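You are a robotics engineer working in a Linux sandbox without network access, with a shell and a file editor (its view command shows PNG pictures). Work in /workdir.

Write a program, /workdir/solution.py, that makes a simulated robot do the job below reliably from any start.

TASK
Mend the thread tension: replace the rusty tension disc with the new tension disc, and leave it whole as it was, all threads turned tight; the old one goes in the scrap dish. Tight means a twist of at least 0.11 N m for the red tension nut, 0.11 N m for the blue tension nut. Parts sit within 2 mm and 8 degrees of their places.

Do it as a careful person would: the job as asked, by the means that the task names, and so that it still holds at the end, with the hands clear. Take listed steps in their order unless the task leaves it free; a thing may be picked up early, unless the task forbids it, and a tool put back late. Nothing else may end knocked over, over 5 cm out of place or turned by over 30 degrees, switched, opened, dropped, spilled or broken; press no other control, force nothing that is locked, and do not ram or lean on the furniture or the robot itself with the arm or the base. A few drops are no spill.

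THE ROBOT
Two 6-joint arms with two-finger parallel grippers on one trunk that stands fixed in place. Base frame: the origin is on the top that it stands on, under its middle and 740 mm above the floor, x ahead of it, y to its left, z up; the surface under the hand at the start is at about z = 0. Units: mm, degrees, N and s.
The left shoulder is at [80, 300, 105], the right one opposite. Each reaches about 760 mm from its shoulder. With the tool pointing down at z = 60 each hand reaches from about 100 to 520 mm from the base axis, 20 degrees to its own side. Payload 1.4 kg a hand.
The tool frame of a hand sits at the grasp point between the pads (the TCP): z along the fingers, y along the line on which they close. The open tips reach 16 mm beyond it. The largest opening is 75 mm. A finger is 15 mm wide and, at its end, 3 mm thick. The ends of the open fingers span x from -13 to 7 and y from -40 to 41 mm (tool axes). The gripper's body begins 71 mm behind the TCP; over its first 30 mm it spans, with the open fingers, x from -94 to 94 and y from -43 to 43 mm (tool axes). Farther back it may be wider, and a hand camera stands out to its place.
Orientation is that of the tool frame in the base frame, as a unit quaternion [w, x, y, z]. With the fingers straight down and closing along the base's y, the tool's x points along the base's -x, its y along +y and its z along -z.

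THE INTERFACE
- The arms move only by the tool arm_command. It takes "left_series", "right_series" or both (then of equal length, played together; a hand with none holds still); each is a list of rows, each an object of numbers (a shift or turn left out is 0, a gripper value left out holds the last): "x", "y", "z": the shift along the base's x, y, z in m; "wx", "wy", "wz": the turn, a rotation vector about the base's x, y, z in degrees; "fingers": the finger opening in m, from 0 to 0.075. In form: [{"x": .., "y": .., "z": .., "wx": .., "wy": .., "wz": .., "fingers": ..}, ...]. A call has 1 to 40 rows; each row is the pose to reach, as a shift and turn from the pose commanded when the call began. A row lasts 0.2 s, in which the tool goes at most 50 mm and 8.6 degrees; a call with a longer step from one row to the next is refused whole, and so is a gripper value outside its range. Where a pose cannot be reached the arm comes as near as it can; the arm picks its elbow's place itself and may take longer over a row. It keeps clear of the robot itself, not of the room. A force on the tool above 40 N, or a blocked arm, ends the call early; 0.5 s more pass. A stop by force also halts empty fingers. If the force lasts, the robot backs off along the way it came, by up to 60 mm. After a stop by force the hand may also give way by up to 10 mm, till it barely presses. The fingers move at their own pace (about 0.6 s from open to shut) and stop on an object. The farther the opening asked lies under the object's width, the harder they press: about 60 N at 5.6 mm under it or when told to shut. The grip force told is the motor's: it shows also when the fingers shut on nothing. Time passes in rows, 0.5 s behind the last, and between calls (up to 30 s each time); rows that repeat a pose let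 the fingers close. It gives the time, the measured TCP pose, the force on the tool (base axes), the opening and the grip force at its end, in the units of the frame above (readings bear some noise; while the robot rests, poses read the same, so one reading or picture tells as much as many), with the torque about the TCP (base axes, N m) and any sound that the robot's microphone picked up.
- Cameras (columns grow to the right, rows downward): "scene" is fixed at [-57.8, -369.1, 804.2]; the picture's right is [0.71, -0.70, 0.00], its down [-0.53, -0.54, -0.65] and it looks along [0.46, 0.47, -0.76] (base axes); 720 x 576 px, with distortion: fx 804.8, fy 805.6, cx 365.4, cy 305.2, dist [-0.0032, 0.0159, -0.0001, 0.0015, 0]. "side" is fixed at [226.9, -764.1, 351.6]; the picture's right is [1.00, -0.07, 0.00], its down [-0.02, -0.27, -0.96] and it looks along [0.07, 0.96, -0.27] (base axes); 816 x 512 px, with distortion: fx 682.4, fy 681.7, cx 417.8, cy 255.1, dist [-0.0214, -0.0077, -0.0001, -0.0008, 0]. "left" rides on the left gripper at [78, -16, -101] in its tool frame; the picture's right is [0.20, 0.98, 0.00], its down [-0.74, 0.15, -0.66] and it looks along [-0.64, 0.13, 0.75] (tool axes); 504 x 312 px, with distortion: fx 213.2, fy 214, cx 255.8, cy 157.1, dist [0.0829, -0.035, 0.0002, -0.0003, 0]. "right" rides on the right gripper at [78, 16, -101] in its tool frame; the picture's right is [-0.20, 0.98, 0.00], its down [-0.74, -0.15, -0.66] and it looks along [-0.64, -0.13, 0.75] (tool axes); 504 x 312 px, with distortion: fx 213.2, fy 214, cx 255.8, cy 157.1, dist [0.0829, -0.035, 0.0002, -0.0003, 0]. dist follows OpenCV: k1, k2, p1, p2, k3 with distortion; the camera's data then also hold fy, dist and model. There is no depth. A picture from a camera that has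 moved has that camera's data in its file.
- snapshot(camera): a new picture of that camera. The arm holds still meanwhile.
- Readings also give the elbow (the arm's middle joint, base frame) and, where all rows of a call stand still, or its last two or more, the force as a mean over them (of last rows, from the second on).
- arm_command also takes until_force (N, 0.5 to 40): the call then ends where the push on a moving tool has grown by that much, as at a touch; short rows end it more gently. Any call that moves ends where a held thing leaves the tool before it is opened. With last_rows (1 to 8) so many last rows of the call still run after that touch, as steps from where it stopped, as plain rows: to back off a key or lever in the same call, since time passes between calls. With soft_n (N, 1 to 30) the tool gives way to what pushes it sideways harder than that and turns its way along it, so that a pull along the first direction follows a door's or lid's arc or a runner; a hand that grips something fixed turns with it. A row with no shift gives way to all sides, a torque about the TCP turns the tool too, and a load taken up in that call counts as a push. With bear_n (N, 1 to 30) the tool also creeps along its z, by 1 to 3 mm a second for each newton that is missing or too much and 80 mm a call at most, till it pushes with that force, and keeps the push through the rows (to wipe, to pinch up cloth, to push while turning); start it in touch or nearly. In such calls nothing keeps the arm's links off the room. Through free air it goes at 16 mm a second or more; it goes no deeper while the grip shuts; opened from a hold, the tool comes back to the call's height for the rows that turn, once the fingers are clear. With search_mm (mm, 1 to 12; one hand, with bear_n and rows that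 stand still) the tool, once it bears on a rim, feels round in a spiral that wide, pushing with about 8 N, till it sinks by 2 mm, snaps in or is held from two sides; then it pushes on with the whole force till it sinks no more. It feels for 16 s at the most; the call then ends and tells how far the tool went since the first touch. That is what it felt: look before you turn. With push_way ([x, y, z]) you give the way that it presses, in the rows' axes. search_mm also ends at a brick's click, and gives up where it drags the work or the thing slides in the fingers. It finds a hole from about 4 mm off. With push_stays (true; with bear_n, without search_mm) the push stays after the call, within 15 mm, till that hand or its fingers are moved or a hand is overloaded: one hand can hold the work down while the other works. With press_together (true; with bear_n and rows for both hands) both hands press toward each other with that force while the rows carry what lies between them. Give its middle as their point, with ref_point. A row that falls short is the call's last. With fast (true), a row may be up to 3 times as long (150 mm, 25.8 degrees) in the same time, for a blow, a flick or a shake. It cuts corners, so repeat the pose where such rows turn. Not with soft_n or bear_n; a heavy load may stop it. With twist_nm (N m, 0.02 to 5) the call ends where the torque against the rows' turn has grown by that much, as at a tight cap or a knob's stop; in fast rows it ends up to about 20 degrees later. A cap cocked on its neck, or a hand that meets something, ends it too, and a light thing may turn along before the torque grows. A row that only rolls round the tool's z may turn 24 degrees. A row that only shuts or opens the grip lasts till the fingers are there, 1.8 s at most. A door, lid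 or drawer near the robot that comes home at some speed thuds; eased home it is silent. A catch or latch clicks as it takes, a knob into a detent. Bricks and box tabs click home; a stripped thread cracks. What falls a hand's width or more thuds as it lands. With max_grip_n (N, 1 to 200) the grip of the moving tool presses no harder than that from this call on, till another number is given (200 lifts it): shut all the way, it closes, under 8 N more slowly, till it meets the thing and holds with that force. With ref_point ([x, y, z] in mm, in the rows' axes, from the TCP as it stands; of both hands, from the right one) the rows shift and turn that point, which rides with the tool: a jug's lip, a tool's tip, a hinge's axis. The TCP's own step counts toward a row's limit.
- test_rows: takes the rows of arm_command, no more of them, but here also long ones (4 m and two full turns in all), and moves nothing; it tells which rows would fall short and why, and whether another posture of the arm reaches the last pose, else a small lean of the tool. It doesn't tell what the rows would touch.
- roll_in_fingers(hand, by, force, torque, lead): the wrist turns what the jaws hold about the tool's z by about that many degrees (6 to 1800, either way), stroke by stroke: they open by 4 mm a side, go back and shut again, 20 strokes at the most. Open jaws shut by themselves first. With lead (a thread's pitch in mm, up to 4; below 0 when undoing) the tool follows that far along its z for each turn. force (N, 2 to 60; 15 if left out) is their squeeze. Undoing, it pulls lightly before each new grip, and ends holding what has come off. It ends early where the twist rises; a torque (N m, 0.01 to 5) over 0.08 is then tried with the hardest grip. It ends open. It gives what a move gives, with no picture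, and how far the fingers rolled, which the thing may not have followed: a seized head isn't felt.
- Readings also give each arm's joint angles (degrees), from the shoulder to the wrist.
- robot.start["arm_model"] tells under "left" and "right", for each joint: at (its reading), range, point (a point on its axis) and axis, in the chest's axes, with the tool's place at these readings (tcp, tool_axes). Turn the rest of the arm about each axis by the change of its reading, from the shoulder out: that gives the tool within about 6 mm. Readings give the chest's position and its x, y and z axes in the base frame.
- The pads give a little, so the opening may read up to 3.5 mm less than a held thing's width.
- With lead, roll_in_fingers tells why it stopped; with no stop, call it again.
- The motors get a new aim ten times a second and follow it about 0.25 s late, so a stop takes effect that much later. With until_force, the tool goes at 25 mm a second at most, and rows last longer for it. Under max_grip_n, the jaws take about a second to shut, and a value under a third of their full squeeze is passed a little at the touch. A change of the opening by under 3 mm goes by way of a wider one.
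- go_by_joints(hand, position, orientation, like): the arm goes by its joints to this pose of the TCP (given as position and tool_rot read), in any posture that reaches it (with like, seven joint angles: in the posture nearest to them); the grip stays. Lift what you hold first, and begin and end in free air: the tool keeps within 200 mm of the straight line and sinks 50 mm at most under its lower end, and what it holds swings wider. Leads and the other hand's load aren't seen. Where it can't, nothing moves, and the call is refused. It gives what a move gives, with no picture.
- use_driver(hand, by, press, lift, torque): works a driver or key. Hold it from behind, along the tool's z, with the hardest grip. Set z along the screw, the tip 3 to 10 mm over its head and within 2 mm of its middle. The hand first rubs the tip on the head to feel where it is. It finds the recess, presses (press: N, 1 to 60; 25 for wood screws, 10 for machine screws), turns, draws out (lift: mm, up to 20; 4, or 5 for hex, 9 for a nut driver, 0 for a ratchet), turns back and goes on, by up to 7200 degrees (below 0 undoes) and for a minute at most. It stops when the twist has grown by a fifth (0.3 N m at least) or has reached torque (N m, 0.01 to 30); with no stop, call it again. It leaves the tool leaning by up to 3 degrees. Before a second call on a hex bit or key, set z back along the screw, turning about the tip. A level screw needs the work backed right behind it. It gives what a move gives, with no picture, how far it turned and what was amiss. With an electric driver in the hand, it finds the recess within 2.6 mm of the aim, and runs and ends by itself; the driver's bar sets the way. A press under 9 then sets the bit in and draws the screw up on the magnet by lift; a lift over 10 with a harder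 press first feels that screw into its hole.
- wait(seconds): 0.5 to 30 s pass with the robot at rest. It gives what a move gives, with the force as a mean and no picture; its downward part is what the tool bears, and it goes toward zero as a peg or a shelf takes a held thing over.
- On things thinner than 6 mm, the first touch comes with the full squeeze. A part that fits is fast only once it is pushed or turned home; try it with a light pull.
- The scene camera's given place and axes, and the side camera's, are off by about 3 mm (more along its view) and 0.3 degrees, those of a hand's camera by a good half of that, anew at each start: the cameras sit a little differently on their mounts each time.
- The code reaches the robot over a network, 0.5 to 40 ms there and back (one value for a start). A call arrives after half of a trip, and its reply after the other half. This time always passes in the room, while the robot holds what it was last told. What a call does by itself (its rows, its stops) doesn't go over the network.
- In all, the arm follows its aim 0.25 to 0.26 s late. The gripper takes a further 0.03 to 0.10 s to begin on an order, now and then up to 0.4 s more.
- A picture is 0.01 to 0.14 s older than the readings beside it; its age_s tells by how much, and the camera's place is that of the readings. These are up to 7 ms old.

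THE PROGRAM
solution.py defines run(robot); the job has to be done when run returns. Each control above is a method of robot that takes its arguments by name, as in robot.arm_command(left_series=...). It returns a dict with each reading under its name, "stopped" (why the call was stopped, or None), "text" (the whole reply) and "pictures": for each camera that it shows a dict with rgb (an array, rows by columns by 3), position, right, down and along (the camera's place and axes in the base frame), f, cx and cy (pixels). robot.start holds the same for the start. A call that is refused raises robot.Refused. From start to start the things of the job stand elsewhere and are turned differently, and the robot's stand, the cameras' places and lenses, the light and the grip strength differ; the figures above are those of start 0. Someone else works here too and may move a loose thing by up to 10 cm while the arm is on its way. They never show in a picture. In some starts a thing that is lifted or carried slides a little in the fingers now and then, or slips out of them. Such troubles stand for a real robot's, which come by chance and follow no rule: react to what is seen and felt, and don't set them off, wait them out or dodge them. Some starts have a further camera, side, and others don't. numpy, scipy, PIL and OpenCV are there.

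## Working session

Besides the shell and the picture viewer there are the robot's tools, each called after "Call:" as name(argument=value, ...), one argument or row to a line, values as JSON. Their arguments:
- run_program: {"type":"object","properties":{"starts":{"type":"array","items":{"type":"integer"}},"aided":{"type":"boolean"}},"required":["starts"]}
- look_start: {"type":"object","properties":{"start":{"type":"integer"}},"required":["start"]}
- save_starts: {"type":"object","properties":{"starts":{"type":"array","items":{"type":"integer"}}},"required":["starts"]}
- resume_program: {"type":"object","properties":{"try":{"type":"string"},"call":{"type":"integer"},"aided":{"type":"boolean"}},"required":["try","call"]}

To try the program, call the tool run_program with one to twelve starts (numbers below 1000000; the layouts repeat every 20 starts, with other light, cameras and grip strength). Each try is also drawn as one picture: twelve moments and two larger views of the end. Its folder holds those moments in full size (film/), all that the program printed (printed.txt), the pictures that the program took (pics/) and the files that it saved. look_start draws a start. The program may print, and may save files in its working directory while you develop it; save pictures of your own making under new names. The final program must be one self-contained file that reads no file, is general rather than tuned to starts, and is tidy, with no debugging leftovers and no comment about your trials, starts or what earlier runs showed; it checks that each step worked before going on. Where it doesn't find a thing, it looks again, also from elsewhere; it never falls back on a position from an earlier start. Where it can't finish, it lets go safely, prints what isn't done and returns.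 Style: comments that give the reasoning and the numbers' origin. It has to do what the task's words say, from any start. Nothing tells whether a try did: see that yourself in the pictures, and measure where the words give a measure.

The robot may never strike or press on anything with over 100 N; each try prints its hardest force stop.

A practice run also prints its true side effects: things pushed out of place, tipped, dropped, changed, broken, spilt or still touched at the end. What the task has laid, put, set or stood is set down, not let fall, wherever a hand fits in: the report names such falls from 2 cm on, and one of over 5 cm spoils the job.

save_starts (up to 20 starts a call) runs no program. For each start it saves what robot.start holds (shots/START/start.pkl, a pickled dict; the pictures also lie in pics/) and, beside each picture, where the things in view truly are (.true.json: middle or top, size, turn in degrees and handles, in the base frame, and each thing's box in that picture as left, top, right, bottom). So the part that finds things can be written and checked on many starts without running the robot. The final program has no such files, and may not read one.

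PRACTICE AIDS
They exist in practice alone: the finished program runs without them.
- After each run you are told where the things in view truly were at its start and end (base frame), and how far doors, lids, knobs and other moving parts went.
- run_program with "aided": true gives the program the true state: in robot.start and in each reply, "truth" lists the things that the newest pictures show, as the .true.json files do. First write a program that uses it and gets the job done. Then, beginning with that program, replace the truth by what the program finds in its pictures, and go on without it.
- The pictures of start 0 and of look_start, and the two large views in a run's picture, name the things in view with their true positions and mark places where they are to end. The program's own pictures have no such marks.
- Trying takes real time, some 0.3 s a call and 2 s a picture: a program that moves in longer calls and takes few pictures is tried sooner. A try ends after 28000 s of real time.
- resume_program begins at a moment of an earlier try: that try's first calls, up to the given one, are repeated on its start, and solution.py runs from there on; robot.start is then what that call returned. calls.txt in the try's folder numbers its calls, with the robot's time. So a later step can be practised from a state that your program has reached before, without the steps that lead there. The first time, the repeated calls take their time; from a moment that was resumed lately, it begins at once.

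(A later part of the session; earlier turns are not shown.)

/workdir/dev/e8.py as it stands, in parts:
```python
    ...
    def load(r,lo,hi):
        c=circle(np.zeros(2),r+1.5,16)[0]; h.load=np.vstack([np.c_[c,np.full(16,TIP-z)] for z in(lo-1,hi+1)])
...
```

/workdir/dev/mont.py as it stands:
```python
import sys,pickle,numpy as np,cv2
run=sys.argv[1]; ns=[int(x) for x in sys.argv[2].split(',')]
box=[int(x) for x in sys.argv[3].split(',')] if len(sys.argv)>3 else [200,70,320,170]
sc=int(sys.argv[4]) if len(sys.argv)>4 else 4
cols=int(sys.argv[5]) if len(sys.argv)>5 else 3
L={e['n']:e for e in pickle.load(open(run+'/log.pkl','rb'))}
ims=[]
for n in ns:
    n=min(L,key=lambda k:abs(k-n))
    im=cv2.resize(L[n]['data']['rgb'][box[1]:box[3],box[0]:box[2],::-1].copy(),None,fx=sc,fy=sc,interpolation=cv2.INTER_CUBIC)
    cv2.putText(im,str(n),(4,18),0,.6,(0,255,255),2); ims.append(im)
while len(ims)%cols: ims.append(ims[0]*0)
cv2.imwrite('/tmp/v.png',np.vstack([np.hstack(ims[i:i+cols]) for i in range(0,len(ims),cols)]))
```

Call:
run_program(
  starts=[0,2,3,4,5,6,8,9,10,11,12,13],
  aided=true,
)

```text
start 0: the program ran to its end; ended at 666 s after 426 calls; force stops 0; side effects: none; picture: runs/019_start0/film.png
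truly, at the start (base frame, mm): tension block middle [340.0, 38.0, 52.0], turned -90.0 degrees; felt pad middle [341.0, 83.0, 54.0], turned -90.0 degrees; tension disc middle [287.0, 213.0, 22.0], turned -90.0 degrees; tension disc middle [341.0, 83.0, 61.0], turned -90.0 degrees; felt pad middle [341.0, 83.0, 65.0], turned -90.0 degrees; spring cup middle [341.0, 83.0, 70.0], turned -90.0 degrees; cone spring middle [341.0, 83.0, 79.0], turned -90.0 degrees; stop washer middle [341.0, 83.0, 90.0], turned -90.0 degrees; felt pad middle [340.0, -7.0, 54.0], turned -90.0 degrees; tension disc middle [340.0, -7.0, 58.0], turned -90.0 degrees; tension disc middle [340.0, -7.0, 61.0], turned -90.0 degrees; felt pad middle [340.0, -7.0, 65.0], turned -90.0 degrees; spring cup middle [340.0, -7.0, 71.0], turned -90.0 degrees; cone spring middle [340.0, -7.0, 79.0], turned -90.0 degrees; stop washer middle [340.0, -7.0, 90.0], turned -90.0 degrees; red tension nut middle [341.0, 83.0, 100.0], turned -90.0 degrees
truly, at the end (base frame, mm): tension block middle [340.0, 38.0, 52.0], turned -90.0 degrees; felt pad middle [340.0, 83.0, 54.0], turned -91.0 degrees; tension disc middle [341.0, 83.0, 58.0], turned -111.0 degrees; tension disc middle [341.0, 83.0, 61.0], turned -92.0 degrees; felt pad middle [341.0, 83.0, 65.0], turned -92.0 degrees; spring cup middle [341.0, 83.0, 71.0], turned -91.0 degrees; cone spring middle [340.0, 83.0, 79.0], turned -91.0 degrees; stop washer middle [340.0, 83.0, 90.0], turned -91.0 degrees; felt pad middle [340.0, -7.0, 54.0], turned -90.0 degrees; tension disc middle [340.0, -7.0, 58.0], turned -90.0 degrees; tension disc middle [340.0, -7.0, 61.0], turned -90.0 degrees; felt pad middle [340.0, -7.0, 65.0], turned -90.0 degrees;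 spring cup middle [340.0, -7.0, 71.0], turned -90.0 degrees; cone spring middle [340.0, -7.0, 79.0], turned -91.0 degrees; stop washer middle [340.0, -7.0, 90.0], turned -91.0 degrees; red tension nut middle [341.0, 83.0, 99.0], turned -135.0 degrees
Done.
[426 666s] real 858 in calls 831

start 2: the program ran to its end; ended at 662 s after 420 calls; force stops 0; side effects: none; picture: runs/019_start2/film.png
truly, at the start (base frame, mm): tension block middle [297.0, 101.0, 52.0], turned -87.0 degrees; felt pad middle [294.0, 146.0, 54.0], turned -87.0 degrees; tension disc middle [296.0, 282.0, 22.0], turned -87.0 degrees; tension disc middle [294.0, 146.0, 61.0], turned -87.0 degrees; felt pad middle [294.0, 146.0, 65.0], turned -87.0 degrees; spring cup middle [294.0, 146.0, 70.0], turned -87.0 degrees; cone spring middle [294.0, 146.0, 79.0], turned -87.0 degrees; stop washer middle [294.0, 146.0, 90.0], turned -87.0 degrees; felt pad middle [300.0, 57.0, 54.0], turned -87.0 degrees; tension disc middle [300.0, 57.0, 58.0], turned -87.0 degrees; tension disc middle [300.0, 57.0, 61.0], turned -87.0 degrees; felt pad middle [300.0, 57.0, 65.0], turned -87.0 degrees; spring cup middle [300.0, 57.0, 71.0], turned -87.0 degrees; cone spring middle [300.0, 57.0, 79.0], turned -87.0 degrees; stop washer middle [300.0, 57.0, 90.0], turned -87.0 degrees; red tension nut middle [294.0, 146.0, 100.0], turned -87.0 degrees
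truly, at the end (base frame, mm): tension block middle [297.0, 102.0, 52.0], turned -87.0 degrees; felt pad middle [294.0, 146.0, 54.0], turned -89.0 degrees; tension disc middle [295.0, 146.0, 58.0], turned -107.0 degrees; tension disc middle [295.0, 147.0, 61.0], turned -88.0 degrees; felt pad middle [295.0, 146.0, 65.0], turned -86.0 degrees; spring cup middle [295.0, 146.0, 71.0], turned -88.0 degrees; cone spring middle [296.0, 146.0, 79.0], turned -89.0 degrees; stop washer middle [295.0, 147.0, 90.0], turned -89.0 degrees; felt pad middle [300.0, 57.0, 54.0], turned -87.0 degrees; tension disc middle [300.0, 57.0, 58.0], turned -87.0 degrees; tension disc middle [300.0, 57.0, 61.0], turned -87.0 degrees; felt pad middle [300.0, 57.0, 65.0], turned -87.0 degrees; spring cup middle [300.0, 57.0, 71.0], turned -87.0 degrees; cone spring middle [300.0, 57.0, 79.0], turned -87.0 degrees; stop washer middle [300.0, 57.0, 90.0], turned -87.0 degrees; red tension nut middle [294.0, 146.0, 99.0], turned -137.0 degrees
Done.
[420 662s] real 867 in calls 843

start 3: the program ran to its end; ended at 534 s after 359 calls; force stops 0; side effects: none; picture: runs/019_start3/film.png
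truly, at the start (base frame, mm): tension block middle [125.0, 37.0, 52.0], turned -86.0 degrees; felt pad middle [121.0, 81.0, 54.0], turned -86.0 degrees; tension disc middle [164.0, 219.0, 22.0], turned -95.0 degrees; tension disc middle [121.0, 81.0, 61.0], turned -86.0 degrees; felt pad middle [121.0, 81.0, 65.0], turned -86.0 degrees; spring cup middle [121.0, 81.0, 70.0], turned -86.0 degrees; cone spring middle [121.0, 81.0, 79.0], turned -86.0 degrees; stop washer middle [121.0, 81.0, 90.0], turned -86.0 degrees; felt pad middle [128.0, -8.0, 54.0], turned -86.0 degrees; tension disc middle [128.0, -8.0, 58.0], turned -86.0 degrees; tension disc middle [128.0, -8.0, 61.0], turned -86.0 degrees; felt pad middle [128.0, -8.0, 65.0], turned -86.0 degrees; spring cup middle [128.0, -8.0, 71.0], turned -86.0 degrees; cone spring middle [128.0, -8.0, 79.0], turned -86.0 degrees; stop washer middle [128.0, -8.0, 90.0], turned -86.0 degrees; red tension nut middle [121.0, 81.0, 100.0], turned -86.0 degrees
truly, at the end (base frame, mm): tension block middle [125.0, 37.0, 52.0], turned -86.0 degrees; felt pad middle [121.0, 82.0, 54.0], turned -87.0 degrees; tension disc middle [121.0, 82.0, 58.0], turned -110.0 degrees; tension disc middle [206.0, 312.0, 8.0], turned -27.0 degrees; felt pad middle [206.0, 312.0, 12.0], turned -27.0 degrees; spring cup middle [205.0, 313.0, 17.0], turned -27.0 degrees; cone spring middle [202.0, 314.0, 25.0], turned -27.0 degrees; stop washer middle [121.0, 81.0, 62.0], turned -88.0 degrees; felt pad middle [128.0, -8.0, 54.0], turned -86.0 degrees; tension disc middle [128.0, -8.0, 58.0], turned -86.0 degrees; tension disc middle [128.0, -8.0, 61.0], turned -86.0 degrees; felt pad middle [128.0, -8.0, 65.0], turned -86.0 degrees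; spring cup middle [128.0, -8.0, 71.0], turned -86.0 degrees; cone spring middle [128.0, -8.0, 79.0], turned -86.0 degrees; stop washer middle [128.0, -8.0, 90.0], turned -86.0 degrees; red tension nut middle [121.0, 82.0, 100.0], turned -52.0 degrees
[123 201s] !!!! TROUBLE the spring does not come to rest on the tray opening 17.8
[148 229s] !!!! TROUBLE the cup is not where it should be opening 41.7
[181 266s] !!!! TROUBLE the felt pad is not where it should be opening 41.7
[208 294s] !!!! TROUBLE the upper disc is not where it should be opening 41.7
Done.
[359 534s] real 724 in calls 703

start 4: the program ran to its end; ended at 661 s after 421 calls; force stops 0; side effects: none; picture: runs/019_start4/film.png
truly, at the start (base frame, mm): tension block middle [142.0, 84.0, 52.0], turned -86.0 degrees; tension disc middle [175.0, 266.0, 22.0], turned -85.0 degrees; tension disc middle [139.0, 129.0, 61.0], turned -86.0 degrees; felt pad middle [139.0, 129.0, 65.0], turned -86.0 degrees; spring cup middle [139.0, 129.0, 70.0], turned -86.0 degrees; cone spring middle [139.0, 129.0, 79.0], turned -86.0 degrees; stop washer middle [139.0, 129.0, 90.0], turned -86.0 degrees; tension disc middle [145.0, 39.0, 58.0], turned -86.0 degrees; tension disc middle [145.0, 39.0, 61.0], turned -86.0 degrees; felt pad middle [145.0, 39.0, 65.0], turned -86.0 degrees; spring cup middle [145.0, 39.0, 71.0], turned -86.0 degrees; cone spring middle [145.0, 39.0, 79.0], turned -86.0 degrees; stop washer middle [145.0, 39.0, 90.0], turned -86.0 degrees; red tension nut middle [139.0, 129.0, 100.0], turned -86.0 degrees; blue tension nut middle [145.0, 39.0, 99.0], turned -86.0 degrees; rusty tension disc middle [139.0, 129.0, 58.0], turned -86.0 degrees
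truly, at the end (base frame, mm): tension block middle [142.0, 84.0, 52.0], turned -86.0 degrees; tension disc middle [139.0, 129.0, 58.0], turned -124.0 degrees; tension disc middle [139.0, 129.0, 61.0], turned -88.0 degrees; felt pad middle [139.0, 129.0, 65.0], turned -88.0 degrees; spring cup middle [139.0, 129.0, 71.0], turned -86.0 degrees; cone spring middle [139.0, 129.0, 79.0], turned -88.0 degrees; stop washer middle [138.0, 129.0, 90.0], turned -84.0 degrees; tension disc middle [145.0, 39.0, 58.0], turned -86.0 degrees; tension disc middle [145.0, 39.0, 61.0], turned -86.0 degrees; felt pad middle [145.0, 39.0, 65.0], turned -86.0 degrees; spring cup middle [145.0, 39.0, 71.0], turned -86.0 degrees; cone spring middle [145.0, 39.0, 79.0], turned -86.0 degrees; stop washer middle [145.0, 39.0, 90.0], turned -86.0 degrees; red tension nut middle [139.0, 129.0, 99.0], turned -95.0 degrees; blue tension nut middle [145.0, 39.0, 99.0], turned -111.0 degrees; rusty tension disc middle [290.0, 149.0, 6.0], turned -103.0 degrees
Done.
[421 661s] real 850 in calls 823

start 5: the program ran to its end; ended at 658 s after 425 calls; force stops 0; side effects: none; picture: runs/019_start5/film.png
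truly, at the start (base frame, mm): tension block middle [240.0, 91.0, 52.0], turned -78.0 degrees; felt pad middle [230.0, 135.0, 54.0], turned -78.0 degrees; tension disc middle [225.0, 246.0, 22.0], turned -86.0 degrees; tension disc middle [230.0, 135.0, 61.0], turned -78.0 degrees; felt pad middle [230.0, 135.0, 65.0], turned -78.0 degrees; spring cup middle [230.0, 135.0, 70.0], turned -78.0 degrees; cone spring middle [230.0, 135.0, 79.0], turned -78.0 degrees; stop washer middle [230.0, 135.0, 90.0], turned -78.0 degrees; felt pad middle [250.0, 47.0, 54.0], turned -78.0 degrees; tension disc middle [250.0, 47.0, 58.0], turned -78.0 degrees; tension disc middle [250.0, 47.0, 61.0], turned -78.0 degrees; felt pad middle [250.0, 47.0, 65.0], turned -78.0 degrees; spring cup middle [250.0, 47.0, 71.0], turned -78.0 degrees; cone spring middle [250.0, 47.0, 79.0], turned -78.0 degrees; stop washer middle [250.0, 47.0, 90.0], turned -78.0 degrees; red tension nut middle [230.0, 135.0, 100.0], turned -78.0 degrees
truly, at the end (base frame, mm): tension block middle [240.0, 91.0, 52.0], turned -78.0 degrees; felt pad middle [230.0, 136.0, 54.0], turned -79.0 degrees; tension disc middle [230.0, 136.0, 58.0], turned -114.0 degrees; tension disc middle [230.0, 135.0, 61.0], turned -79.0 degrees; felt pad middle [230.0, 135.0, 65.0], turned -79.0 degrees; spring cup middle [230.0, 136.0, 71.0], turned -79.0 degrees; cone spring middle [230.0, 136.0, 79.0], turned -79.0 degrees; stop washer middle [231.0, 135.0, 90.0], turned -78.0 degrees; felt pad middle [250.0, 47.0, 54.0], turned -78.0 degrees; tension disc middle [250.0, 48.0, 58.0], turned -78.0 degrees; tension disc middle [250.0, 48.0, 61.0], turned -78.0 degrees; felt pad middle [250.0, 48.0, 65.0], turned -78.0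 degrees; spring cup middle [250.0, 48.0, 71.0], turned -78.0 degrees; cone spring middle [250.0, 48.0, 79.0], turned -78.0 degrees; stop washer middle [250.0, 48.0, 90.0], turned -78.0 degrees; red tension nut middle [230.0, 135.0, 99.0], turned -108.0 degrees
Done.
[425 658s] real 874 in calls 852

start 6: the program ran to its end; ended at 694 s after 438 calls; force stops 0; side effects: none; picture: runs/019_start6/film.png
truly, at the start (base frame, mm): tension block middle [300.0, 97.0, 52.0], turned -85.0 degrees; felt pad middle [295.0, 142.0, 54.0], turned -85.0 degrees; tension disc middle [228.0, 266.0, 22.0], turned -85.0 degrees; tension disc middle [295.0, 142.0, 61.0], turned -85.0 degrees; felt pad middle [295.0, 142.0, 65.0], turned -85.0 degrees; spring cup middle [295.0, 142.0, 70.0], turned -85.0 degrees; cone spring middle [295.0, 142.0, 79.0], turned -85.0 degrees; stop washer middle [295.0, 142.0, 90.0], turned -85.0 degrees; felt pad middle [304.0, 53.0, 54.0], turned -85.0 degrees; tension disc middle [304.0, 53.0, 58.0], turned -85.0 degrees; tension disc middle [304.0, 53.0, 61.0], turned -85.0 degrees; felt pad middle [304.0, 53.0, 65.0], turned -85.0 degrees; spring cup middle [304.0, 53.0, 71.0], turned -85.0 degrees; cone spring middle [304.0, 53.0, 79.0], turned -85.0 degrees; stop washer middle [304.0, 53.0, 90.0], turned -85.0 degrees; red tension nut middle [295.0, 142.0, 100.0], turned -85.0 degrees
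truly, at the end (base frame, mm): tension block middle [300.0, 97.0, 52.0], turned -85.0 degrees; felt pad middle [295.0, 142.0, 54.0], turned -86.0 degrees; tension disc middle [296.0, 142.0, 58.0], turned -122.0 degrees; tension disc middle [295.0, 142.0, 61.0], turned -87.0 degrees; felt pad middle [295.0, 142.0, 65.0], turned -86.0 degrees; spring cup middle [295.0, 142.0, 71.0], turned -86.0 degrees; cone spring middle [296.0, 143.0, 79.0], turned -86.0 degrees; stop washer middle [296.0, 142.0, 90.0], turned -87.0 degrees; felt pad middle [304.0, 53.0, 54.0], turned -84.0 degrees; tension disc middle [304.0, 53.0, 58.0], turned -85.0 degrees; tension disc middle [304.0, 53.0, 61.0], turned -85.0 degrees; felt pad middle [304.0, 53.0, 65.0], turned -85.0 degrees; spring cup middle [304.0, 53.0, 71.0], turned -85.0 degrees; cone spring middle [304.0, 53.0, 79.0], turned -85.0 degrees; stop washer middle [304.0, 53.0, 90.0], turned -85.0 degrees; red tension nut middle [295.0, 142.0, 99.0], turned -121.0 degrees
Done.
[438 694s] real 907 in calls 883

start 8: the program ran to its end; ended at 654 s after 406 calls; force stops 0; side effects: none; picture: runs/019_start8/film.png
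truly, at the start (base frame, mm): tension block middle [180.0, 104.0, 52.0], turned -96.0 degrees; felt pad middle [185.0, 149.0, 54.0], turned -96.0 degrees; tension disc middle [241.0, 288.0, 22.0], turned -92.0 degrees; tension disc middle [185.0, 149.0, 61.0], turned -96.0 degrees; felt pad middle [185.0, 149.0, 65.0], turned -96.0 degrees; spring cup middle [185.0, 149.0, 70.0], turned -96.0 degrees; cone spring middle [185.0, 149.0, 79.0], turned -96.0 degrees; stop washer middle [185.0, 149.0, 90.0], turned -96.0 degrees; felt pad middle [176.0, 59.0, 54.0], turned -96.0 degrees; tension disc middle [176.0, 59.0, 58.0], turned -96.0 degrees; tension disc middle [176.0, 59.0, 61.0], turned -96.0 degrees; felt pad middle [176.0, 59.0, 65.0], turned -96.0 degrees; spring cup middle [176.0, 59.0, 71.0], turned -96.0 degrees; cone spring middle [176.0, 59.0, 79.0], turned -96.0 degrees; stop washer middle [176.0, 59.0, 90.0], turned -96.0 degrees; red tension nut middle [185.0, 149.0, 100.0], turned -96.0 degrees
truly, at the end (base frame, mm): tension block middle [180.0, 104.0, 52.0], turned -96.0 degrees; felt pad middle [185.0, 148.0, 54.0], turned -96.0 degrees; tension disc middle [185.0, 149.0, 58.0], turned -149.0 degrees; tension disc middle [185.0, 149.0, 61.0], turned -98.0 degrees; felt pad middle [185.0, 149.0, 65.0], turned -98.0 degrees; spring cup middle [185.0, 149.0, 71.0], turned -98.0 degrees; cone spring middle [186.0, 149.0, 79.0], turned -97.0 degrees; stop washer middle [185.0, 149.0, 90.0], turned -96.0 degrees; felt pad middle [176.0, 59.0, 54.0], turned -96.0 degrees; tension disc middle [176.0, 59.0, 58.0], turned -96.0 degrees; tension disc middle [176.0, 59.0, 61.0], turned -96.0 degrees; felt pad middle [176.0, 59.0, 65.0], turned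 -96.0 degrees; spring cup middle [176.0, 59.0, 71.0], turned -96.0 degrees; cone spring middle [176.0, 59.0, 79.0], turned -96.0 degrees; stop washer middle [176.0, 59.0, 90.0], turned -96.0 degrees; red tension nut middle [185.0, 149.0, 99.0], turned -130.0 degrees
Done.
[406 654s] real 876 in calls 855

start 9: the program ran to its end; ended at 699 s after 434 calls; force stops 0; side effects: none; picture: runs/019_start9/film.png
truly, at the start (base frame, mm): tension block middle [231.0, 79.0, 52.0], turned -71.0 degrees; felt pad middle [216.0, 122.0, 54.0], turned -71.0 degrees; tension disc middle [283.0, 267.0, 22.0], turned -96.0 degrees; tension disc middle [216.0, 122.0, 61.0], turned -71.0 degrees; felt pad middle [216.0, 122.0, 65.0], turned -71.0 degrees; spring cup middle [216.0, 122.0, 70.0], turned -71.0 degrees; cone spring middle [216.0, 122.0, 79.0], turned -71.0 degrees; stop washer middle [216.0, 122.0, 90.0], turned -71.0 degrees; felt pad middle [246.0, 37.0, 54.0], turned -71.0 degrees; tension disc middle [246.0, 37.0, 58.0], turned -71.0 degrees; tension disc middle [246.0, 37.0, 61.0], turned -71.0 degrees; felt pad middle [246.0, 37.0, 65.0], turned -71.0 degrees; spring cup middle [246.0, 37.0, 71.0], turned -71.0 degrees; cone spring middle [246.0, 37.0, 79.0], turned -71.0 degrees; stop washer middle [246.0, 37.0, 90.0], turned -71.0 degrees; red tension nut middle [216.0, 122.0, 100.0], turned -71.0 degrees
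truly, at the end (base frame, mm): tension block middle [231.0, 79.0, 52.0], turned -71.0 degrees; felt pad middle [216.0, 122.0, 54.0], turned -72.0 degrees; tension disc middle [216.0, 122.0, 58.0], turned -91.0 degrees; tension disc middle [216.0, 122.0, 61.0], turned -73.0 degrees; felt pad middle [216.0, 122.0, 65.0], turned -73.0 degrees; spring cup middle [217.0, 122.0, 71.0], turned -73.0 degrees; cone spring middle [217.0, 123.0, 79.0], turned -73.0 degrees; stop washer middle [217.0, 122.0, 90.0], turned -73.0 degrees; felt pad middle [246.0, 37.0, 54.0], turned -71.0 degrees; tension disc middle [246.0, 37.0, 58.0], turned -71.0 degrees; tension disc middle [246.0, 37.0, 61.0], turned -71.0 degrees; felt pad middle [246.0, 37.0, 65.0], turned -71.0 degrees; spring cup middle [246.0, 37.0, 71.0], turned -71.0 degrees; cone spring middle [246.0, 37.0, 79.0], turned -71.0 degrees; stop washer middle [246.0, 37.0, 90.0], turned -71.0 degrees; red tension nut middle [216.0, 122.0, 99.0], turned -90.0 degrees
Done.
[434 699s] real 928 in calls 901

start 10: the program ran to its end; ended at 683 s after 430 calls; force stops 0; side effects: none; picture: runs/019_start10/film.png
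truly, at the start (base frame, mm): tension block middle [170.0, 95.0, 52.0], turned -95.0 degrees; tension disc middle [225.0, 254.0, 22.0], turned -88.0 degrees; tension disc middle [174.0, 140.0, 61.0], turned -95.0 degrees; felt pad middle [174.0, 140.0, 65.0], turned -95.0 degrees; spring cup middle [174.0, 140.0, 70.0], turned -95.0 degrees; cone spring middle [174.0, 140.0, 79.0], turned -95.0 degrees; stop washer middle [174.0, 140.0, 90.0], turned -95.0 degrees; tension disc middle [166.0, 50.0, 58.0], turned -95.0 degrees; tension disc middle [166.0, 50.0, 61.0], turned -95.0 degrees; felt pad middle [166.0, 50.0, 65.0], turned -95.0 degrees; spring cup middle [166.0, 50.0, 71.0], turned -95.0 degrees; cone spring middle [166.0, 50.0, 79.0], turned -95.0 degrees; stop washer middle [166.0, 50.0, 90.0], turned -95.0 degrees; red tension nut middle [174.0, 140.0, 100.0], turned -95.0 degrees; blue tension nut middle [166.0, 50.0, 99.0], turned -95.0 degrees; rusty tension disc middle [174.0, 140.0, 58.0], turned -95.0 degrees
truly, at the end (base frame, mm): tension block middle [170.0, 95.0, 52.0], turned -95.0 degrees; tension disc middle [174.0, 140.0, 58.0], turned -133.0 degrees; tension disc middle [174.0, 139.0, 61.0], turned -97.0 degrees; felt pad middle [174.0, 140.0, 65.0], turned -97.0 degrees; spring cup middle [174.0, 140.0, 71.0], turned -97.0 degrees; cone spring middle [174.0, 140.0, 79.0], turned -97.0 degrees; stop washer middle [174.0, 140.0, 90.0], turned -96.0 degrees; tension disc middle [166.0, 50.0, 58.0], turned -95.0 degrees; tension disc middle [166.0, 50.0, 61.0], turned -95.0 degrees; felt pad middle [166.0, 50.0, 65.0], turned -95.0 degrees; spring cup middle [166.0, 50.0, 71.0], turned -95.0 degrees; cone spring middle [166.0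, 50.0, 79.0], turned -95.0 degrees; stop washer middle [166.0, 50.0, 90.0], turned -95.0 degrees; red tension nut middle [174.0, 140.0, 99.0], turned -122.0 degrees; blue tension nut middle [166.0, 50.0, 99.0], turned -123.0 degrees; rusty tension disc middle [330.0, 47.0, 6.0], turned -115.0 degrees
Done.
[430 683s] real 924 in calls 902

start 11: the program ran to its end; ended at 735 s after 468 calls; force stops 0; side effects: none; picture: runs/019_start11/film.png
truly, at the start (base frame, mm): tension block middle [342.0, 28.0, 52.0], turned -88.0 degrees; felt pad middle [340.0, 72.0, 54.0], turned -88.0 degrees; tension disc middle [281.0, 200.0, 22.0], turned -88.0 degrees; tension disc middle [340.0, 72.0, 61.0], turned -88.0 degrees; felt pad middle [340.0, 72.0, 65.0], turned -88.0 degrees; spring cup middle [340.0, 72.0, 70.0], turned -88.0 degrees; cone spring middle [340.0, 72.0, 79.0], turned -88.0 degrees; stop washer middle [340.0, 72.0, 90.0], turned -88.0 degrees; felt pad middle [344.0, -17.0, 54.0], turned -88.0 degrees; tension disc middle [344.0, -17.0, 58.0], turned -88.0 degrees; tension disc middle [344.0, -17.0, 61.0], turned -88.0 degrees; felt pad middle [344.0, -17.0, 65.0], turned -88.0 degrees; spring cup middle [344.0, -17.0, 71.0], turned -88.0 degrees; cone spring middle [344.0, -17.0, 79.0], turned -88.0 degrees; stop washer middle [344.0, -17.0, 90.0], turned -88.0 degrees; red tension nut middle [340.0, 72.0, 100.0], turned -88.0 degrees
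truly, at the end (base frame, mm): tension block middle [342.0, 28.0, 52.0], turned -88.0 degrees; felt pad middle [340.0, 73.0, 54.0], turned -82.0 degrees; tension disc middle [340.0, 73.0, 58.0], turned -108.0 degrees; tension disc middle [340.0, 73.0, 61.0], turned -90.0 degrees; felt pad middle [340.0, 73.0, 65.0], turned -95.0 degrees; spring cup middle [340.0, 73.0, 71.0], turned -97.0 degrees; cone spring middle [340.0, 72.0, 79.0], turned -90.0 degrees; stop washer middle [340.0, 73.0, 90.0], turned -89.0 degrees; felt pad middle [344.0, -17.0, 54.0], turned -88.0 degrees; tension disc middle [344.0, -17.0, 58.0], turned -88.0 degrees; tension disc middle [344.0, -17.0, 61.0], turned -88.0 degrees; felt pad middle [344.0, -17.0, 65.0], turned -88.0 degrees; spring cup middle [344.0, -17.0, 71.0], turned -88.0 degrees; cone spring middle [344.0, -17.0, 79.0], turned -88.0 degrees; stop washer middle [344.0, -17.0, 90.0], turned -88.0 degrees; red tension nut middle [340.0, 72.0, 99.0], turned -137.0 degrees
Done.
[468 735s] real 946 in calls 912

start 12: the program ran to its end; ended at 750 s after 482 calls; force stops 0; side effects: none; picture: runs/019_start12/film.png
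truly, at the start (base frame, mm): tension block middle [290.0, -3.0, 52.0], turned -92.0 degrees; felt pad middle [291.0, 42.0, 54.0], turned -92.0 degrees; tension disc middle [240.0, 173.0, 22.0], turned -92.0 degrees; tension disc middle [291.0, 42.0, 61.0], turned -92.0 degrees; felt pad middle [291.0, 42.0, 65.0], turned -92.0 degrees; spring cup middle [291.0, 42.0, 70.0], turned -92.0 degrees; cone spring middle [291.0, 42.0, 79.0], turned -92.0 degrees; stop washer middle [291.0, 42.0, 90.0], turned -92.0 degrees; felt pad middle [289.0, -48.0, 54.0], turned -92.0 degrees; tension disc middle [289.0, -48.0, 58.0], turned -92.0 degrees; tension disc middle [289.0, -48.0, 61.0], turned -92.0 degrees; felt pad middle [289.0, -48.0, 65.0], turned -92.0 degrees; spring cup middle [289.0, -48.0, 71.0], turned -92.0 degrees; cone spring middle [289.0, -48.0, 79.0], turned -92.0 degrees; stop washer middle [289.0, -48.0, 90.0], turned -92.0 degrees; red tension nut middle [291.0, 42.0, 100.0], turned -92.0 degrees
truly, at the end (base frame, mm): tension block middle [290.0, -3.0, 52.0], turned -92.0 degrees; felt pad middle [291.0, 41.0, 54.0], turned -92.0 degrees; tension disc middle [292.0, 41.0, 58.0], turned -115.0 degrees; tension disc middle [291.0, 42.0, 61.0], turned -93.0 degrees; felt pad middle [291.0, 42.0, 65.0], turned -93.0 degrees; spring cup middle [291.0, 42.0, 71.0], turned -93.0 degrees; cone spring middle [293.0, 40.0, 79.0], turned -93.0 degrees; stop washer middle [291.0, 42.0, 90.0], turned -94.0 degrees; felt pad middle [289.0, -48.0, 54.0], turned -92.0 degrees; tension disc middle [289.0, -48.0, 58.0], turned -92.0 degrees; tension disc middle [289.0, -48.0, 61.0], turned -92.0 degrees; felt pad middle [289.0, -48.0, 65.0], turned -92.0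 degrees; spring cup middle [289.0, -48.0, 71.0], turned -92.0 degrees; cone spring middle [289.0, -48.0, 79.0], turned -92.0 degrees; stop washer middle [289.0, -48.0, 90.0], turned -92.0 degrees; red tension nut middle [291.0, 42.0, 99.0], turned -132.0 degrees
Done.
[482 750s] real 955 in calls 926

start 13: the program ran to its end; ended at 630 s after 396 calls; force stops 0; side effects: none; picture: runs/019_start13/film.png
truly, at the start (base frame, mm): tension block middle [262.0, 38.0, 52.0], turned -74.0 degrees; felt pad middle [249.0, 82.0, 54.0], turned -74.0 degrees; tension disc middle [231.0, 201.0, 22.0], turned -85.0 degrees; tension disc middle [249.0, 82.0, 61.0], turned -74.0 degrees; felt pad middle [249.0, 82.0, 65.0], turned -74.0 degrees; spring cup middle [249.0, 82.0, 70.0], turned -74.0 degrees; cone spring middle [249.0, 82.0, 79.0], turned -74.0 degrees; stop washer middle [249.0, 82.0, 90.0], turned -74.0 degrees; felt pad middle [274.0, -5.0, 54.0], turned -74.0 degrees; tension disc middle [274.0, -5.0, 58.0], turned -74.0 degrees; tension disc middle [274.0, -5.0, 61.0], turned -74.0 degrees; felt pad middle [274.0, -5.0, 65.0], turned -74.0 degrees; spring cup middle [274.0, -5.0, 71.0], turned -74.0 degrees; cone spring middle [274.0, -5.0, 79.0], turned -74.0 degrees; stop washer middle [274.0, -5.0, 90.0], turned -74.0 degrees; red tension nut middle [249.0, 82.0, 100.0], turned -74.0 degrees
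truly, at the end (base frame, mm): tension block middle [262.0, 38.0, 52.0], turned -74.0 degrees; tension disc middle [249.0, 82.0, 58.0], turned -95.0 degrees; tension disc middle [249.0, 82.0, 61.0], turned -76.0 degrees; felt pad middle [249.0, 82.0, 65.0], turned -76.0 degrees; spring cup middle [250.0, 82.0, 71.0], turned -75.0 degrees; cone spring middle [249.0, 82.0, 79.0], turned -75.0 degrees; stop washer middle [250.0, 82.0, 90.0], turned -76.0 degrees; felt pad middle [274.0, -5.0, 54.0], turned -74.0 degrees; tension disc middle [274.0, -5.0, 58.0], turned -74.0 degrees; tension disc middle [274.0, -5.0, 61.0], turned -74.0 degrees; felt pad middle [274.0, -5.0, 65.0], turned -74.0 degrees; spring cup middle [274.0, -5.0, 71.0], turned -74.0 degrees; cone spring middle [274.0, -5.0, 79.0], turned -74.0 degrees; stop washer middle [274.0, -5.0, 90.0], turned -75.0 degrees; red tension nut middle [249.0, 82.0, 99.0], turned -101.0 degrees; blue tension nut middle [274.0, -5.0, 99.0], turned -105.0 degrees
Done.
[396 630s] real 848 in calls 823
```

```bash
cd /workdir && ls runs/019_start3 && sed -n '/== take spring/,/TROUBLE/p' runs/019_start3/full.txt | cut -c1-200 | head -40; for d in runs/019_start*; do echo "== $d"; grep -E 'held .* tilt' $d/full.txt | awk '{ for(i=1;i<=NF;i++) if($i=="tilt"){t=$(i+1); if(t>90)t=180-t; if(t>3) print } }' | cut -c1-130 | head -8; grep '>>' $d/full.txt | cut -c1-200 | head -6; done
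```

```text
calls.txt
film
film.png
full.txt
log.pkl
pics
printed.txt
solution.py
[96 161s] == take spring
[105 174s]    settled block z 75.0 [ 0.98  0.87 -0.23] in 3
[107 179s]      contact move: foot z 108.6 lag [ 0.33  0.74 -0.36]  F [-0.1  0.7 -2.2]
[107 179s]    took [ 0.35 -0.   19.93] open 17.2 13.6
[110 182s]      held spring tilt 1 z [119.0, 137.0] true-est [ 2.74  2.7  -0.44] open 17.2
[110 182s]    load spring [ 0.35 -0.   19.93] -> [ 0.25  0.   19.93] open 17.2
[112 186s]      held spring tilt 0 z [16.0, 34.0] true-est [ 2.91  2.43 -0.38] open 17.2
[114 189s]      held spring tilt 0 z [16.0, 34.0] true-est [ 2.95  2.82 -0.42] open 17.2
[116 191s]      held spring tilt 0 z [16.0, 34.0] true-est [2.94 2.62 0.04] open 17.4
[118 194s]      held spring tilt 0 z [16.0, 34.0] true-est [2.88 2.61 0.54] open 17.6
[120 197s]      held spring tilt 0 z [16.0, 34.0] true-est [3.84 2.48 0.79] open 17.7
[122 199s]      held spring tilt 1 z [16.0, 35.0] true-est [2.96 3.05 0.99] open 17.8
[122 199s]    settled tray z 12.2 [ 0.6  -1.63  2.9 ] in 6
[123 201s]      contact move: foot z 14.0 lag [ 1.28 -1.48  8.44]  F [ 0.   1.1 22.3]
[123 201s] !!!! TROUBLE the spring does not come to rest on the tray opening 17.8
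== runs/019_start0
[386 625s]    >> arm_command ['stopped in row 12 (left hand): the torque grew by the amount asked; the commanded pose is now the measured one']
== runs/019_start10
[192 308s]      held rusty disc tilt 176 z [150.0, 156.0] true-est [ -0.49 -11.17   0.72] open 30.4
[394 646s]    >> arm_command ['stopped in row 11 (left hand): the torque grew by the amount asked; the commanded pose is now the measured one']
== runs/019_start11
[423 688s]    >> arm_command ['stopped in row 12 (left hand): the torque grew by the amount asked; the commanded pose is now the measured one']
== runs/019_start12
[445 711s]    >> arm_command ['stopped in row 11 (left hand): the torque grew by the amount asked; the commanded pose is now the measured one']
== runs/019_start13
[357 591s]    >> arm_command ['stopped in row 11 (left hand): the torque grew by the amount asked; the commanded pose is now the measured one']
== runs/019_start2
[384 627s]    >> arm_command ['stopped in row 11 (left hand): the torque grew by the amount asked; the commanded pose is now the measured one']
== runs/019_start3
[328 501s]    >> arm_command ['stopped in row 11 (left hand): the torque grew by the amount asked; the commanded pose is now the measured one']
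== runs/019_start4
[174 283s]      held rusty disc tilt 174 z [145.0, 153.0] true-est [-13.18   7.71  -0.34] open 30.4
[208 336s]    >> arm_command ["left hand out of reach, approached as far as the arm can: row 7 (row 7: the arm would meet the robot's body; short by 10.0 mm and 4.0 degrees)"]
[210 337s]    >> arm_command ["left hand out of reach, approached as far as the arm can: row 1 (row 1: the arm would meet the robot's body; short by 12.0 mm and 3.0 degrees)"]
[385 625s]    >> arm_command ['stopped in row 11 (left hand): the torque grew by the amount asked; the commanded pose is now the measured one']
== runs/019_start5
[388 622s]    >> arm_command ['stopped in row 11 (left hand): the torque grew by the amount asked; the commanded pose is now the measured one']
== runs/019_start6
[400 652s]    >> arm_command ['stopped in row 11 (left hand): the torque grew by the amount asked; the commanded pose is now the measured one']
== runs/019_start8
[372 619s]    >> arm_command ['stopped in row 11 (left hand): the torque grew by the amount asked; the commanded pose is now the measured one']
== runs/019_start9
[394 658s]    >> arm_command ['stopped in row 11 (left hand): the torque grew by the amount asked; the commanded pose is now the measured one']
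```

```bash
cd /workdir && python3 dev/mont.py runs/019_start3 99,101,105,110,112,122,125,127,130 190,50,330,190 4 3; python3 - <<'EOF'
import pickle
L={e['n']:e for e in pickle.load(open('/workdir/runs/019_start3/log.pkl','rb'))}
for n in (99,105,110,112,122,125):
    n=min(L,key=lambda k:abs(k-n)); print(n,[(t['name'],t['centre'],t['foot_top_z'],t['tilt']) for t in L[n]['truth'] if t['centre'][1]>40 and t['name'][:3] not in('red','sto') and 'block' not in t['name']])
EOF
sed -n '/== take washer/,/== take spring/p' runs/019_start3/full.txt | cut -c1-160
```

```text
99 [('felt pad', [121.0, 81.0, 54.0], [52.0, 56.0], 0), ('tension disc', [164.0, 219.0, 22.0], [20.0, 24.0], 180), ('tension disc', [121.0, 81.0, 61.0], [59.0, 63.0], 0), ('felt pad', [121.0, 81.0, 65.0], [63.0, 67.0], 0), ('spring cup', [121.0, 81.0, 70.0], [67.0, 74.0], 0), ('cone spring', [121.0, 81.0, 79.0], [70.0, 88.0], 0)]
105 [('felt pad', [121.0, 81.0, 54.0], [52.0, 56.0], 0), ('tension disc', [164.0, 219.0, 22.0], [20.0, 24.0], 180), ('tension disc', [121.0, 81.0, 61.0], [59.0, 63.0], 0), ('felt pad', [121.0, 81.0, 65.0], [63.0, 67.0], 0), ('spring cup', [121.0, 81.0, 70.0], [67.0, 74.0], 0), ('cone spring', [121.0, 81.0, 79.0], [70.0, 88.0], 0)]
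110 [('felt pad', [121.0, 82.0, 54.0], [52.0, 56.0], 0), ('tension disc', [164.0, 219.0, 22.0], [20.0, 24.0], 180), ('tension disc', [206.0, 310.0, 111.0], [108.0, 113.0], 1), ('felt pad', [206.0, 310.0, 114.0], [112.0, 117.0], 1), ('spring cup', [206.0, 310.0, 120.0], [116.0, 124.0], 1), ('cone spring', [206.0, 310.0, 128.0], [119.0, 137.0], 1)]
112 [('felt pad', [121.0, 82.0, 54.0], [52.0, 56.0], 0), ('tension disc', [164.0, 219.0, 22.0], [20.0, 24.0], 180), ('tension disc', [207.0, 305.0, 8.0], [6.0, 10.0], 0), ('felt pad', [207.0, 305.0, 11.0], [9.0, 13.0], 0), ('spring cup', [207.0, 305.0, 17.0], [13.0, 20.0], 0), ('cone spring', [207.0, 305.0, 25.0], [16.0, 34.0], 0)]
122 [('felt pad', [121.0, 82.0, 54.0], [52.0, 56.0], 0), ('tension disc', [164.0, 219.0, 22.0], [20.0, 24.0], 180), ('tension disc', [208.0, 305.0, 8.0], [6.0, 10.0], 0), ('felt pad', [208.0, 305.0, 11.0], [9.0, 14.0], 1), ('spring cup', [208.0, 305.0, 17.0], [13.0, 21.0], 1), ('cone spring', [207.0, 305.0, 25.0], [16.0, 35.0], 1)]
125 [('felt pad', [121.0, 82.0, 54.0], [52.0, 56.0], 0), ('tension disc', [164.0, 219.0, 22.0], [20.0, 24.0], 180), ('tension disc', [203.0, 311.0, 9.0], [5.0, 12.0], 5), ('felt pad', [203.0, 311.0, 13.0], [9.0, 16.0], 5), ('spring cup', [202.0, 312.0, 18.0], [13.0, 23.0], 5), ('cone spring', [199.0, 312.0, 26.0], [16.0, 37.0], 5)]
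[72 127s] == take washer
[79 138s]    settled block z 85.5 [-0.51  0.69 -0.09] in 2
[81 141s]      contact move: foot z 109.6 lag [0.28 0.73 0.56]  F [-0.3 -0.8 -1. ]
[81 141s]    took [ 0.69 -0.   12.37] open 19.9 55.0
[84 144s]      held washer tilt 1 z [122.0, 127.0] true-est [2.27 1.26 1.2 ] open 19.9
[84 144s]    load washer [ 0.69 -0.   12.37] -> [ 1.09  0.   12.37] open 19.9
[86 148s]      held washer tilt 1 z [35.0, 40.0] true-est [ 4.6   1.42 -0.82] open 19.9
[88 150s]      held washer tilt 1 z [36.0, 40.0] true-est [ 4.54  1.77 -0.15] open 19.9
[90 153s]      held washer tilt 1 z [35.0, 39.0] true-est [ 4.71  1.43 -0.53] open 19.9
[92 156s]      held washer tilt 1 z [34.0, 39.0] true-est [ 3.73  1.27 -0.  ] open 19.9
[92 156s]    settled tray z 35.4 [ 0.34 -0.2  -0.41] in 4
[93 158s]      contact move: foot z 26.9 lag [-0.33  0.26 -0.54]  F [-0.5 -0.6  1.5]
[94 159s]      contact move: foot z 21.7 lag [-0.7  -0.27  0.31]  F [-0.4 -0.7  1.3]
[95 160s]      contact move: foot z 20.2 lag [-0.66  0.03  0.92]  F [ 0.2 -0.9  3.3]
[96 161s] == take spring
[246 357s] == take washer
[251 365s]    settled tray z 18.0 [-0.68  0.88 -0.19] in 1
[253 368s]      contact move: foot z 35.8 lag [-1.39  0.3  -0.56]  F [ 1.8 -0.7 -2.5]
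[253 368s]    took [ 1.11 -0.   12.86] open 19.9 54.8
[256 372s]      held washer tilt 2 z [119.0, 123.0] true-est [5.36 0.41 0.34] open 19.9
[256 372s]    load washer [ 1.11 -0.   12.86] -> [ 1.26  0.   12.86] open 19.9
[258 374s]      held washer tilt 2 z [106.0, 111.0] true-est [ 5.25 -0.04  0.73] open 19.9
[260 377s]      held washer tilt 2 z [107.0, 112.0] true-est [5.86 0.59 0.65] open 19.9
[262 380s]      held washer tilt 2 z [108.0, 113.0] true-est [ 5.62 -0.06  0.24] open 19.9
[262 380s]    settled block z 108.0 [ 0.36  0.5  -0.3 ] in 3
[263 382s]      contact move: foot z 98.8 lag [ 0.03  0.68 -1.19]  F [-0.2 -0.8  0.6]
[264 383s]      contact move: foot z 93.6 lag [ 0.76  0.65 -0.38]  F [0.9 0.3 1.3]
[265 384s]      contact move: foot z 87.8 lag [ 0.62  0.78 -0.16]  F [ 0.2 -0.2  1.8]
[266 385s] == take red nut
[273 396s]    settled tray z 19.5 [0.42 0.56 0.17] in 2
[275 398s]      contact move: foot z 36.9 lag [-0.79  1.44  0.52]  F [-0.3 -0.3 -1.2]
[275 398s]    took [-0.32 -0.   14.61] open 23.7 55.4
[275 398s] == screw_on real 506 in calls 488
[278 404s]      held red nut tilt 1 z [119.0, 135.0] true-est [ 5.59  0.75 -0.24] open 23.7
[278 404s]    load red nut [-0.32 -0.   14.61] -> [ 0.03  0.   14.61] open 23.7
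[280 407s]      held red nut tilt 0 z [108.0, 124.0] true-est [5.11 0.44 0.66] open 23.7
[282 409s]      held red nut tilt 1 z [108.0, 123.0] true-est [5.6  1.09 0.22] open 23.7
[284 412s]      held red nut tilt 0 z [108.0, 123.0] true-est [5.48 0.39 0.43] open 23.7
[286 414s]      held red nut tilt 1 z [108.0, 123.0] true-est [6.6  1.14 0.98] open 23.7
[288 417s]      held red nut tilt 0 z [109.0, 124.0] true-est [6.1  1.14 0.95] open 23.7
[288 417s]    settled block z 108.0 [0.48 0.57 0.53] in 5
[289 419s]      contact move: foot z 99.6 lag [-0.43 -0.12 -0.43]  F [ 0.3 -2.1  0.8]
[290 420s]      contact move: foot z 97.2 lag [-0.61  0.38  0.17]  F [ 0.3 -0.8  4.2]
[291 421s]      roll tips z 95.6 lag [0.57 1.35 0.05] tz -0.35 q6 97 lag 2.1 23.8 25.3
[292 424s]      roll tips z 95.5 lag [1.17 1.   0.6 ] tz 0.04 q6 -103 lag -0.2 23.7 24.0
[296 432s]      roll tips z 95.6 lag [2.64 0.79 1.3 ] tz 0.07 q6 -103 lag -0.3 24.0 21.5
[300 441s]      roll tips z 95.2 lag [ 2.25  1.01 -0.39] tz 0.03 q6 -103 lag -0.1 23.6 26.7
[304 449s]      roll tips z 95.2 lag [2.76 0.98 0.18] tz 0.04 q6 -103 lag -0.2 24.1 20.7
[308 457s]      roll tips z 94.8 lag [2.09 1.33 0.45] tz 0.04 q6 -103 lag -0.0 23.7 21.0
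[312 466s]      roll tips z 94.0 lag [2.15 0.91 0.23] tz 0.04 q6 -103 lag -0.5 24.1 21.0
[316 475s]      roll tips z 93.2 lag [1.87 1.04 0.05] tz 0.05 q6 -103 lag -0.3 23.6 27.0
[320 484s]      roll tips z 92.5 lag [ 1.17  1.58 -0.05] tz 0.04 q6 -103 lag -0.2 24.0 20.6
[324 493s]      roll tips z 91.9 lag [2.25 1.09 0.03] tz 0.07 q6 -103 lag -0.2 23.6 27.1
[328 501s]    >> arm_command ['stopped in row 11 (left hand): the torque grew by the amount asked; the commanded pose is now the measured one']
[328 501s]      roll tips z 93.0 lag [ 0.58 -0.63  1.54] tz -0.05 q6 -49 lag 0.0 23.7 19.6
[334 510s]      roll tips z 92.1 lag [-1.14 -0.42 -0.36] tz 0.42 q6 85 lag -2.7 23.2 54.8
[335 510s]      roll tips z 92.2 lag [-0.87 -0.48 -0.3 ] tz 0.55 q6 84 lag -3.1 23.2 54.5
[336 511s] == check_blue_nut real 690 in calls 670
[343 519s]    settled block z 92.0 [-0.44  1.39  0.12] in 2
[349 527s]      roll tips z 94.6 lag [0.05 0.4  2.06] tz 0.13 q6 86 lag -0.2 23.4 55.1
[350 528s]      roll tips z 94.4 lag [0.39 0.47 1.91] tz 0.08 q6 82 lag -0.6 23.2 55.0
[351 528s]      roll tips z 94.4 lag [-0.56  0.28  1.94] tz 0.13 q6 79 lag -1.3 23.2 54.7
[352 529s]      roll tips z 94.6 lag [-0.84  0.25  2.09] tz 0.2 q6 75 lag -1.0 23.2 55.2
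[353 530s]      roll tips z 94.7 lag [-1.07  0.11  2.15] tz 0.2 q6 74 lag -1.4 23.2 55.6
[354 530s]      roll tips z 94.8 lag [-0.79  0.2   2.28] tz 0.14 q6 71 lag -1.3 23.2 55.1
[355 531s]      roll tips z 94.9 lag [-1.06  0.11  2.41] tz 0.27 q6 68 lag -1.4 23.2 54.9
[356 532s]      roll tips z 94.9 lag [-0.79  0.14  2.39] tz 0.31 q6 66 lag -1.3 23.2 54.8
[359 534s] real 724 in calls 703
```

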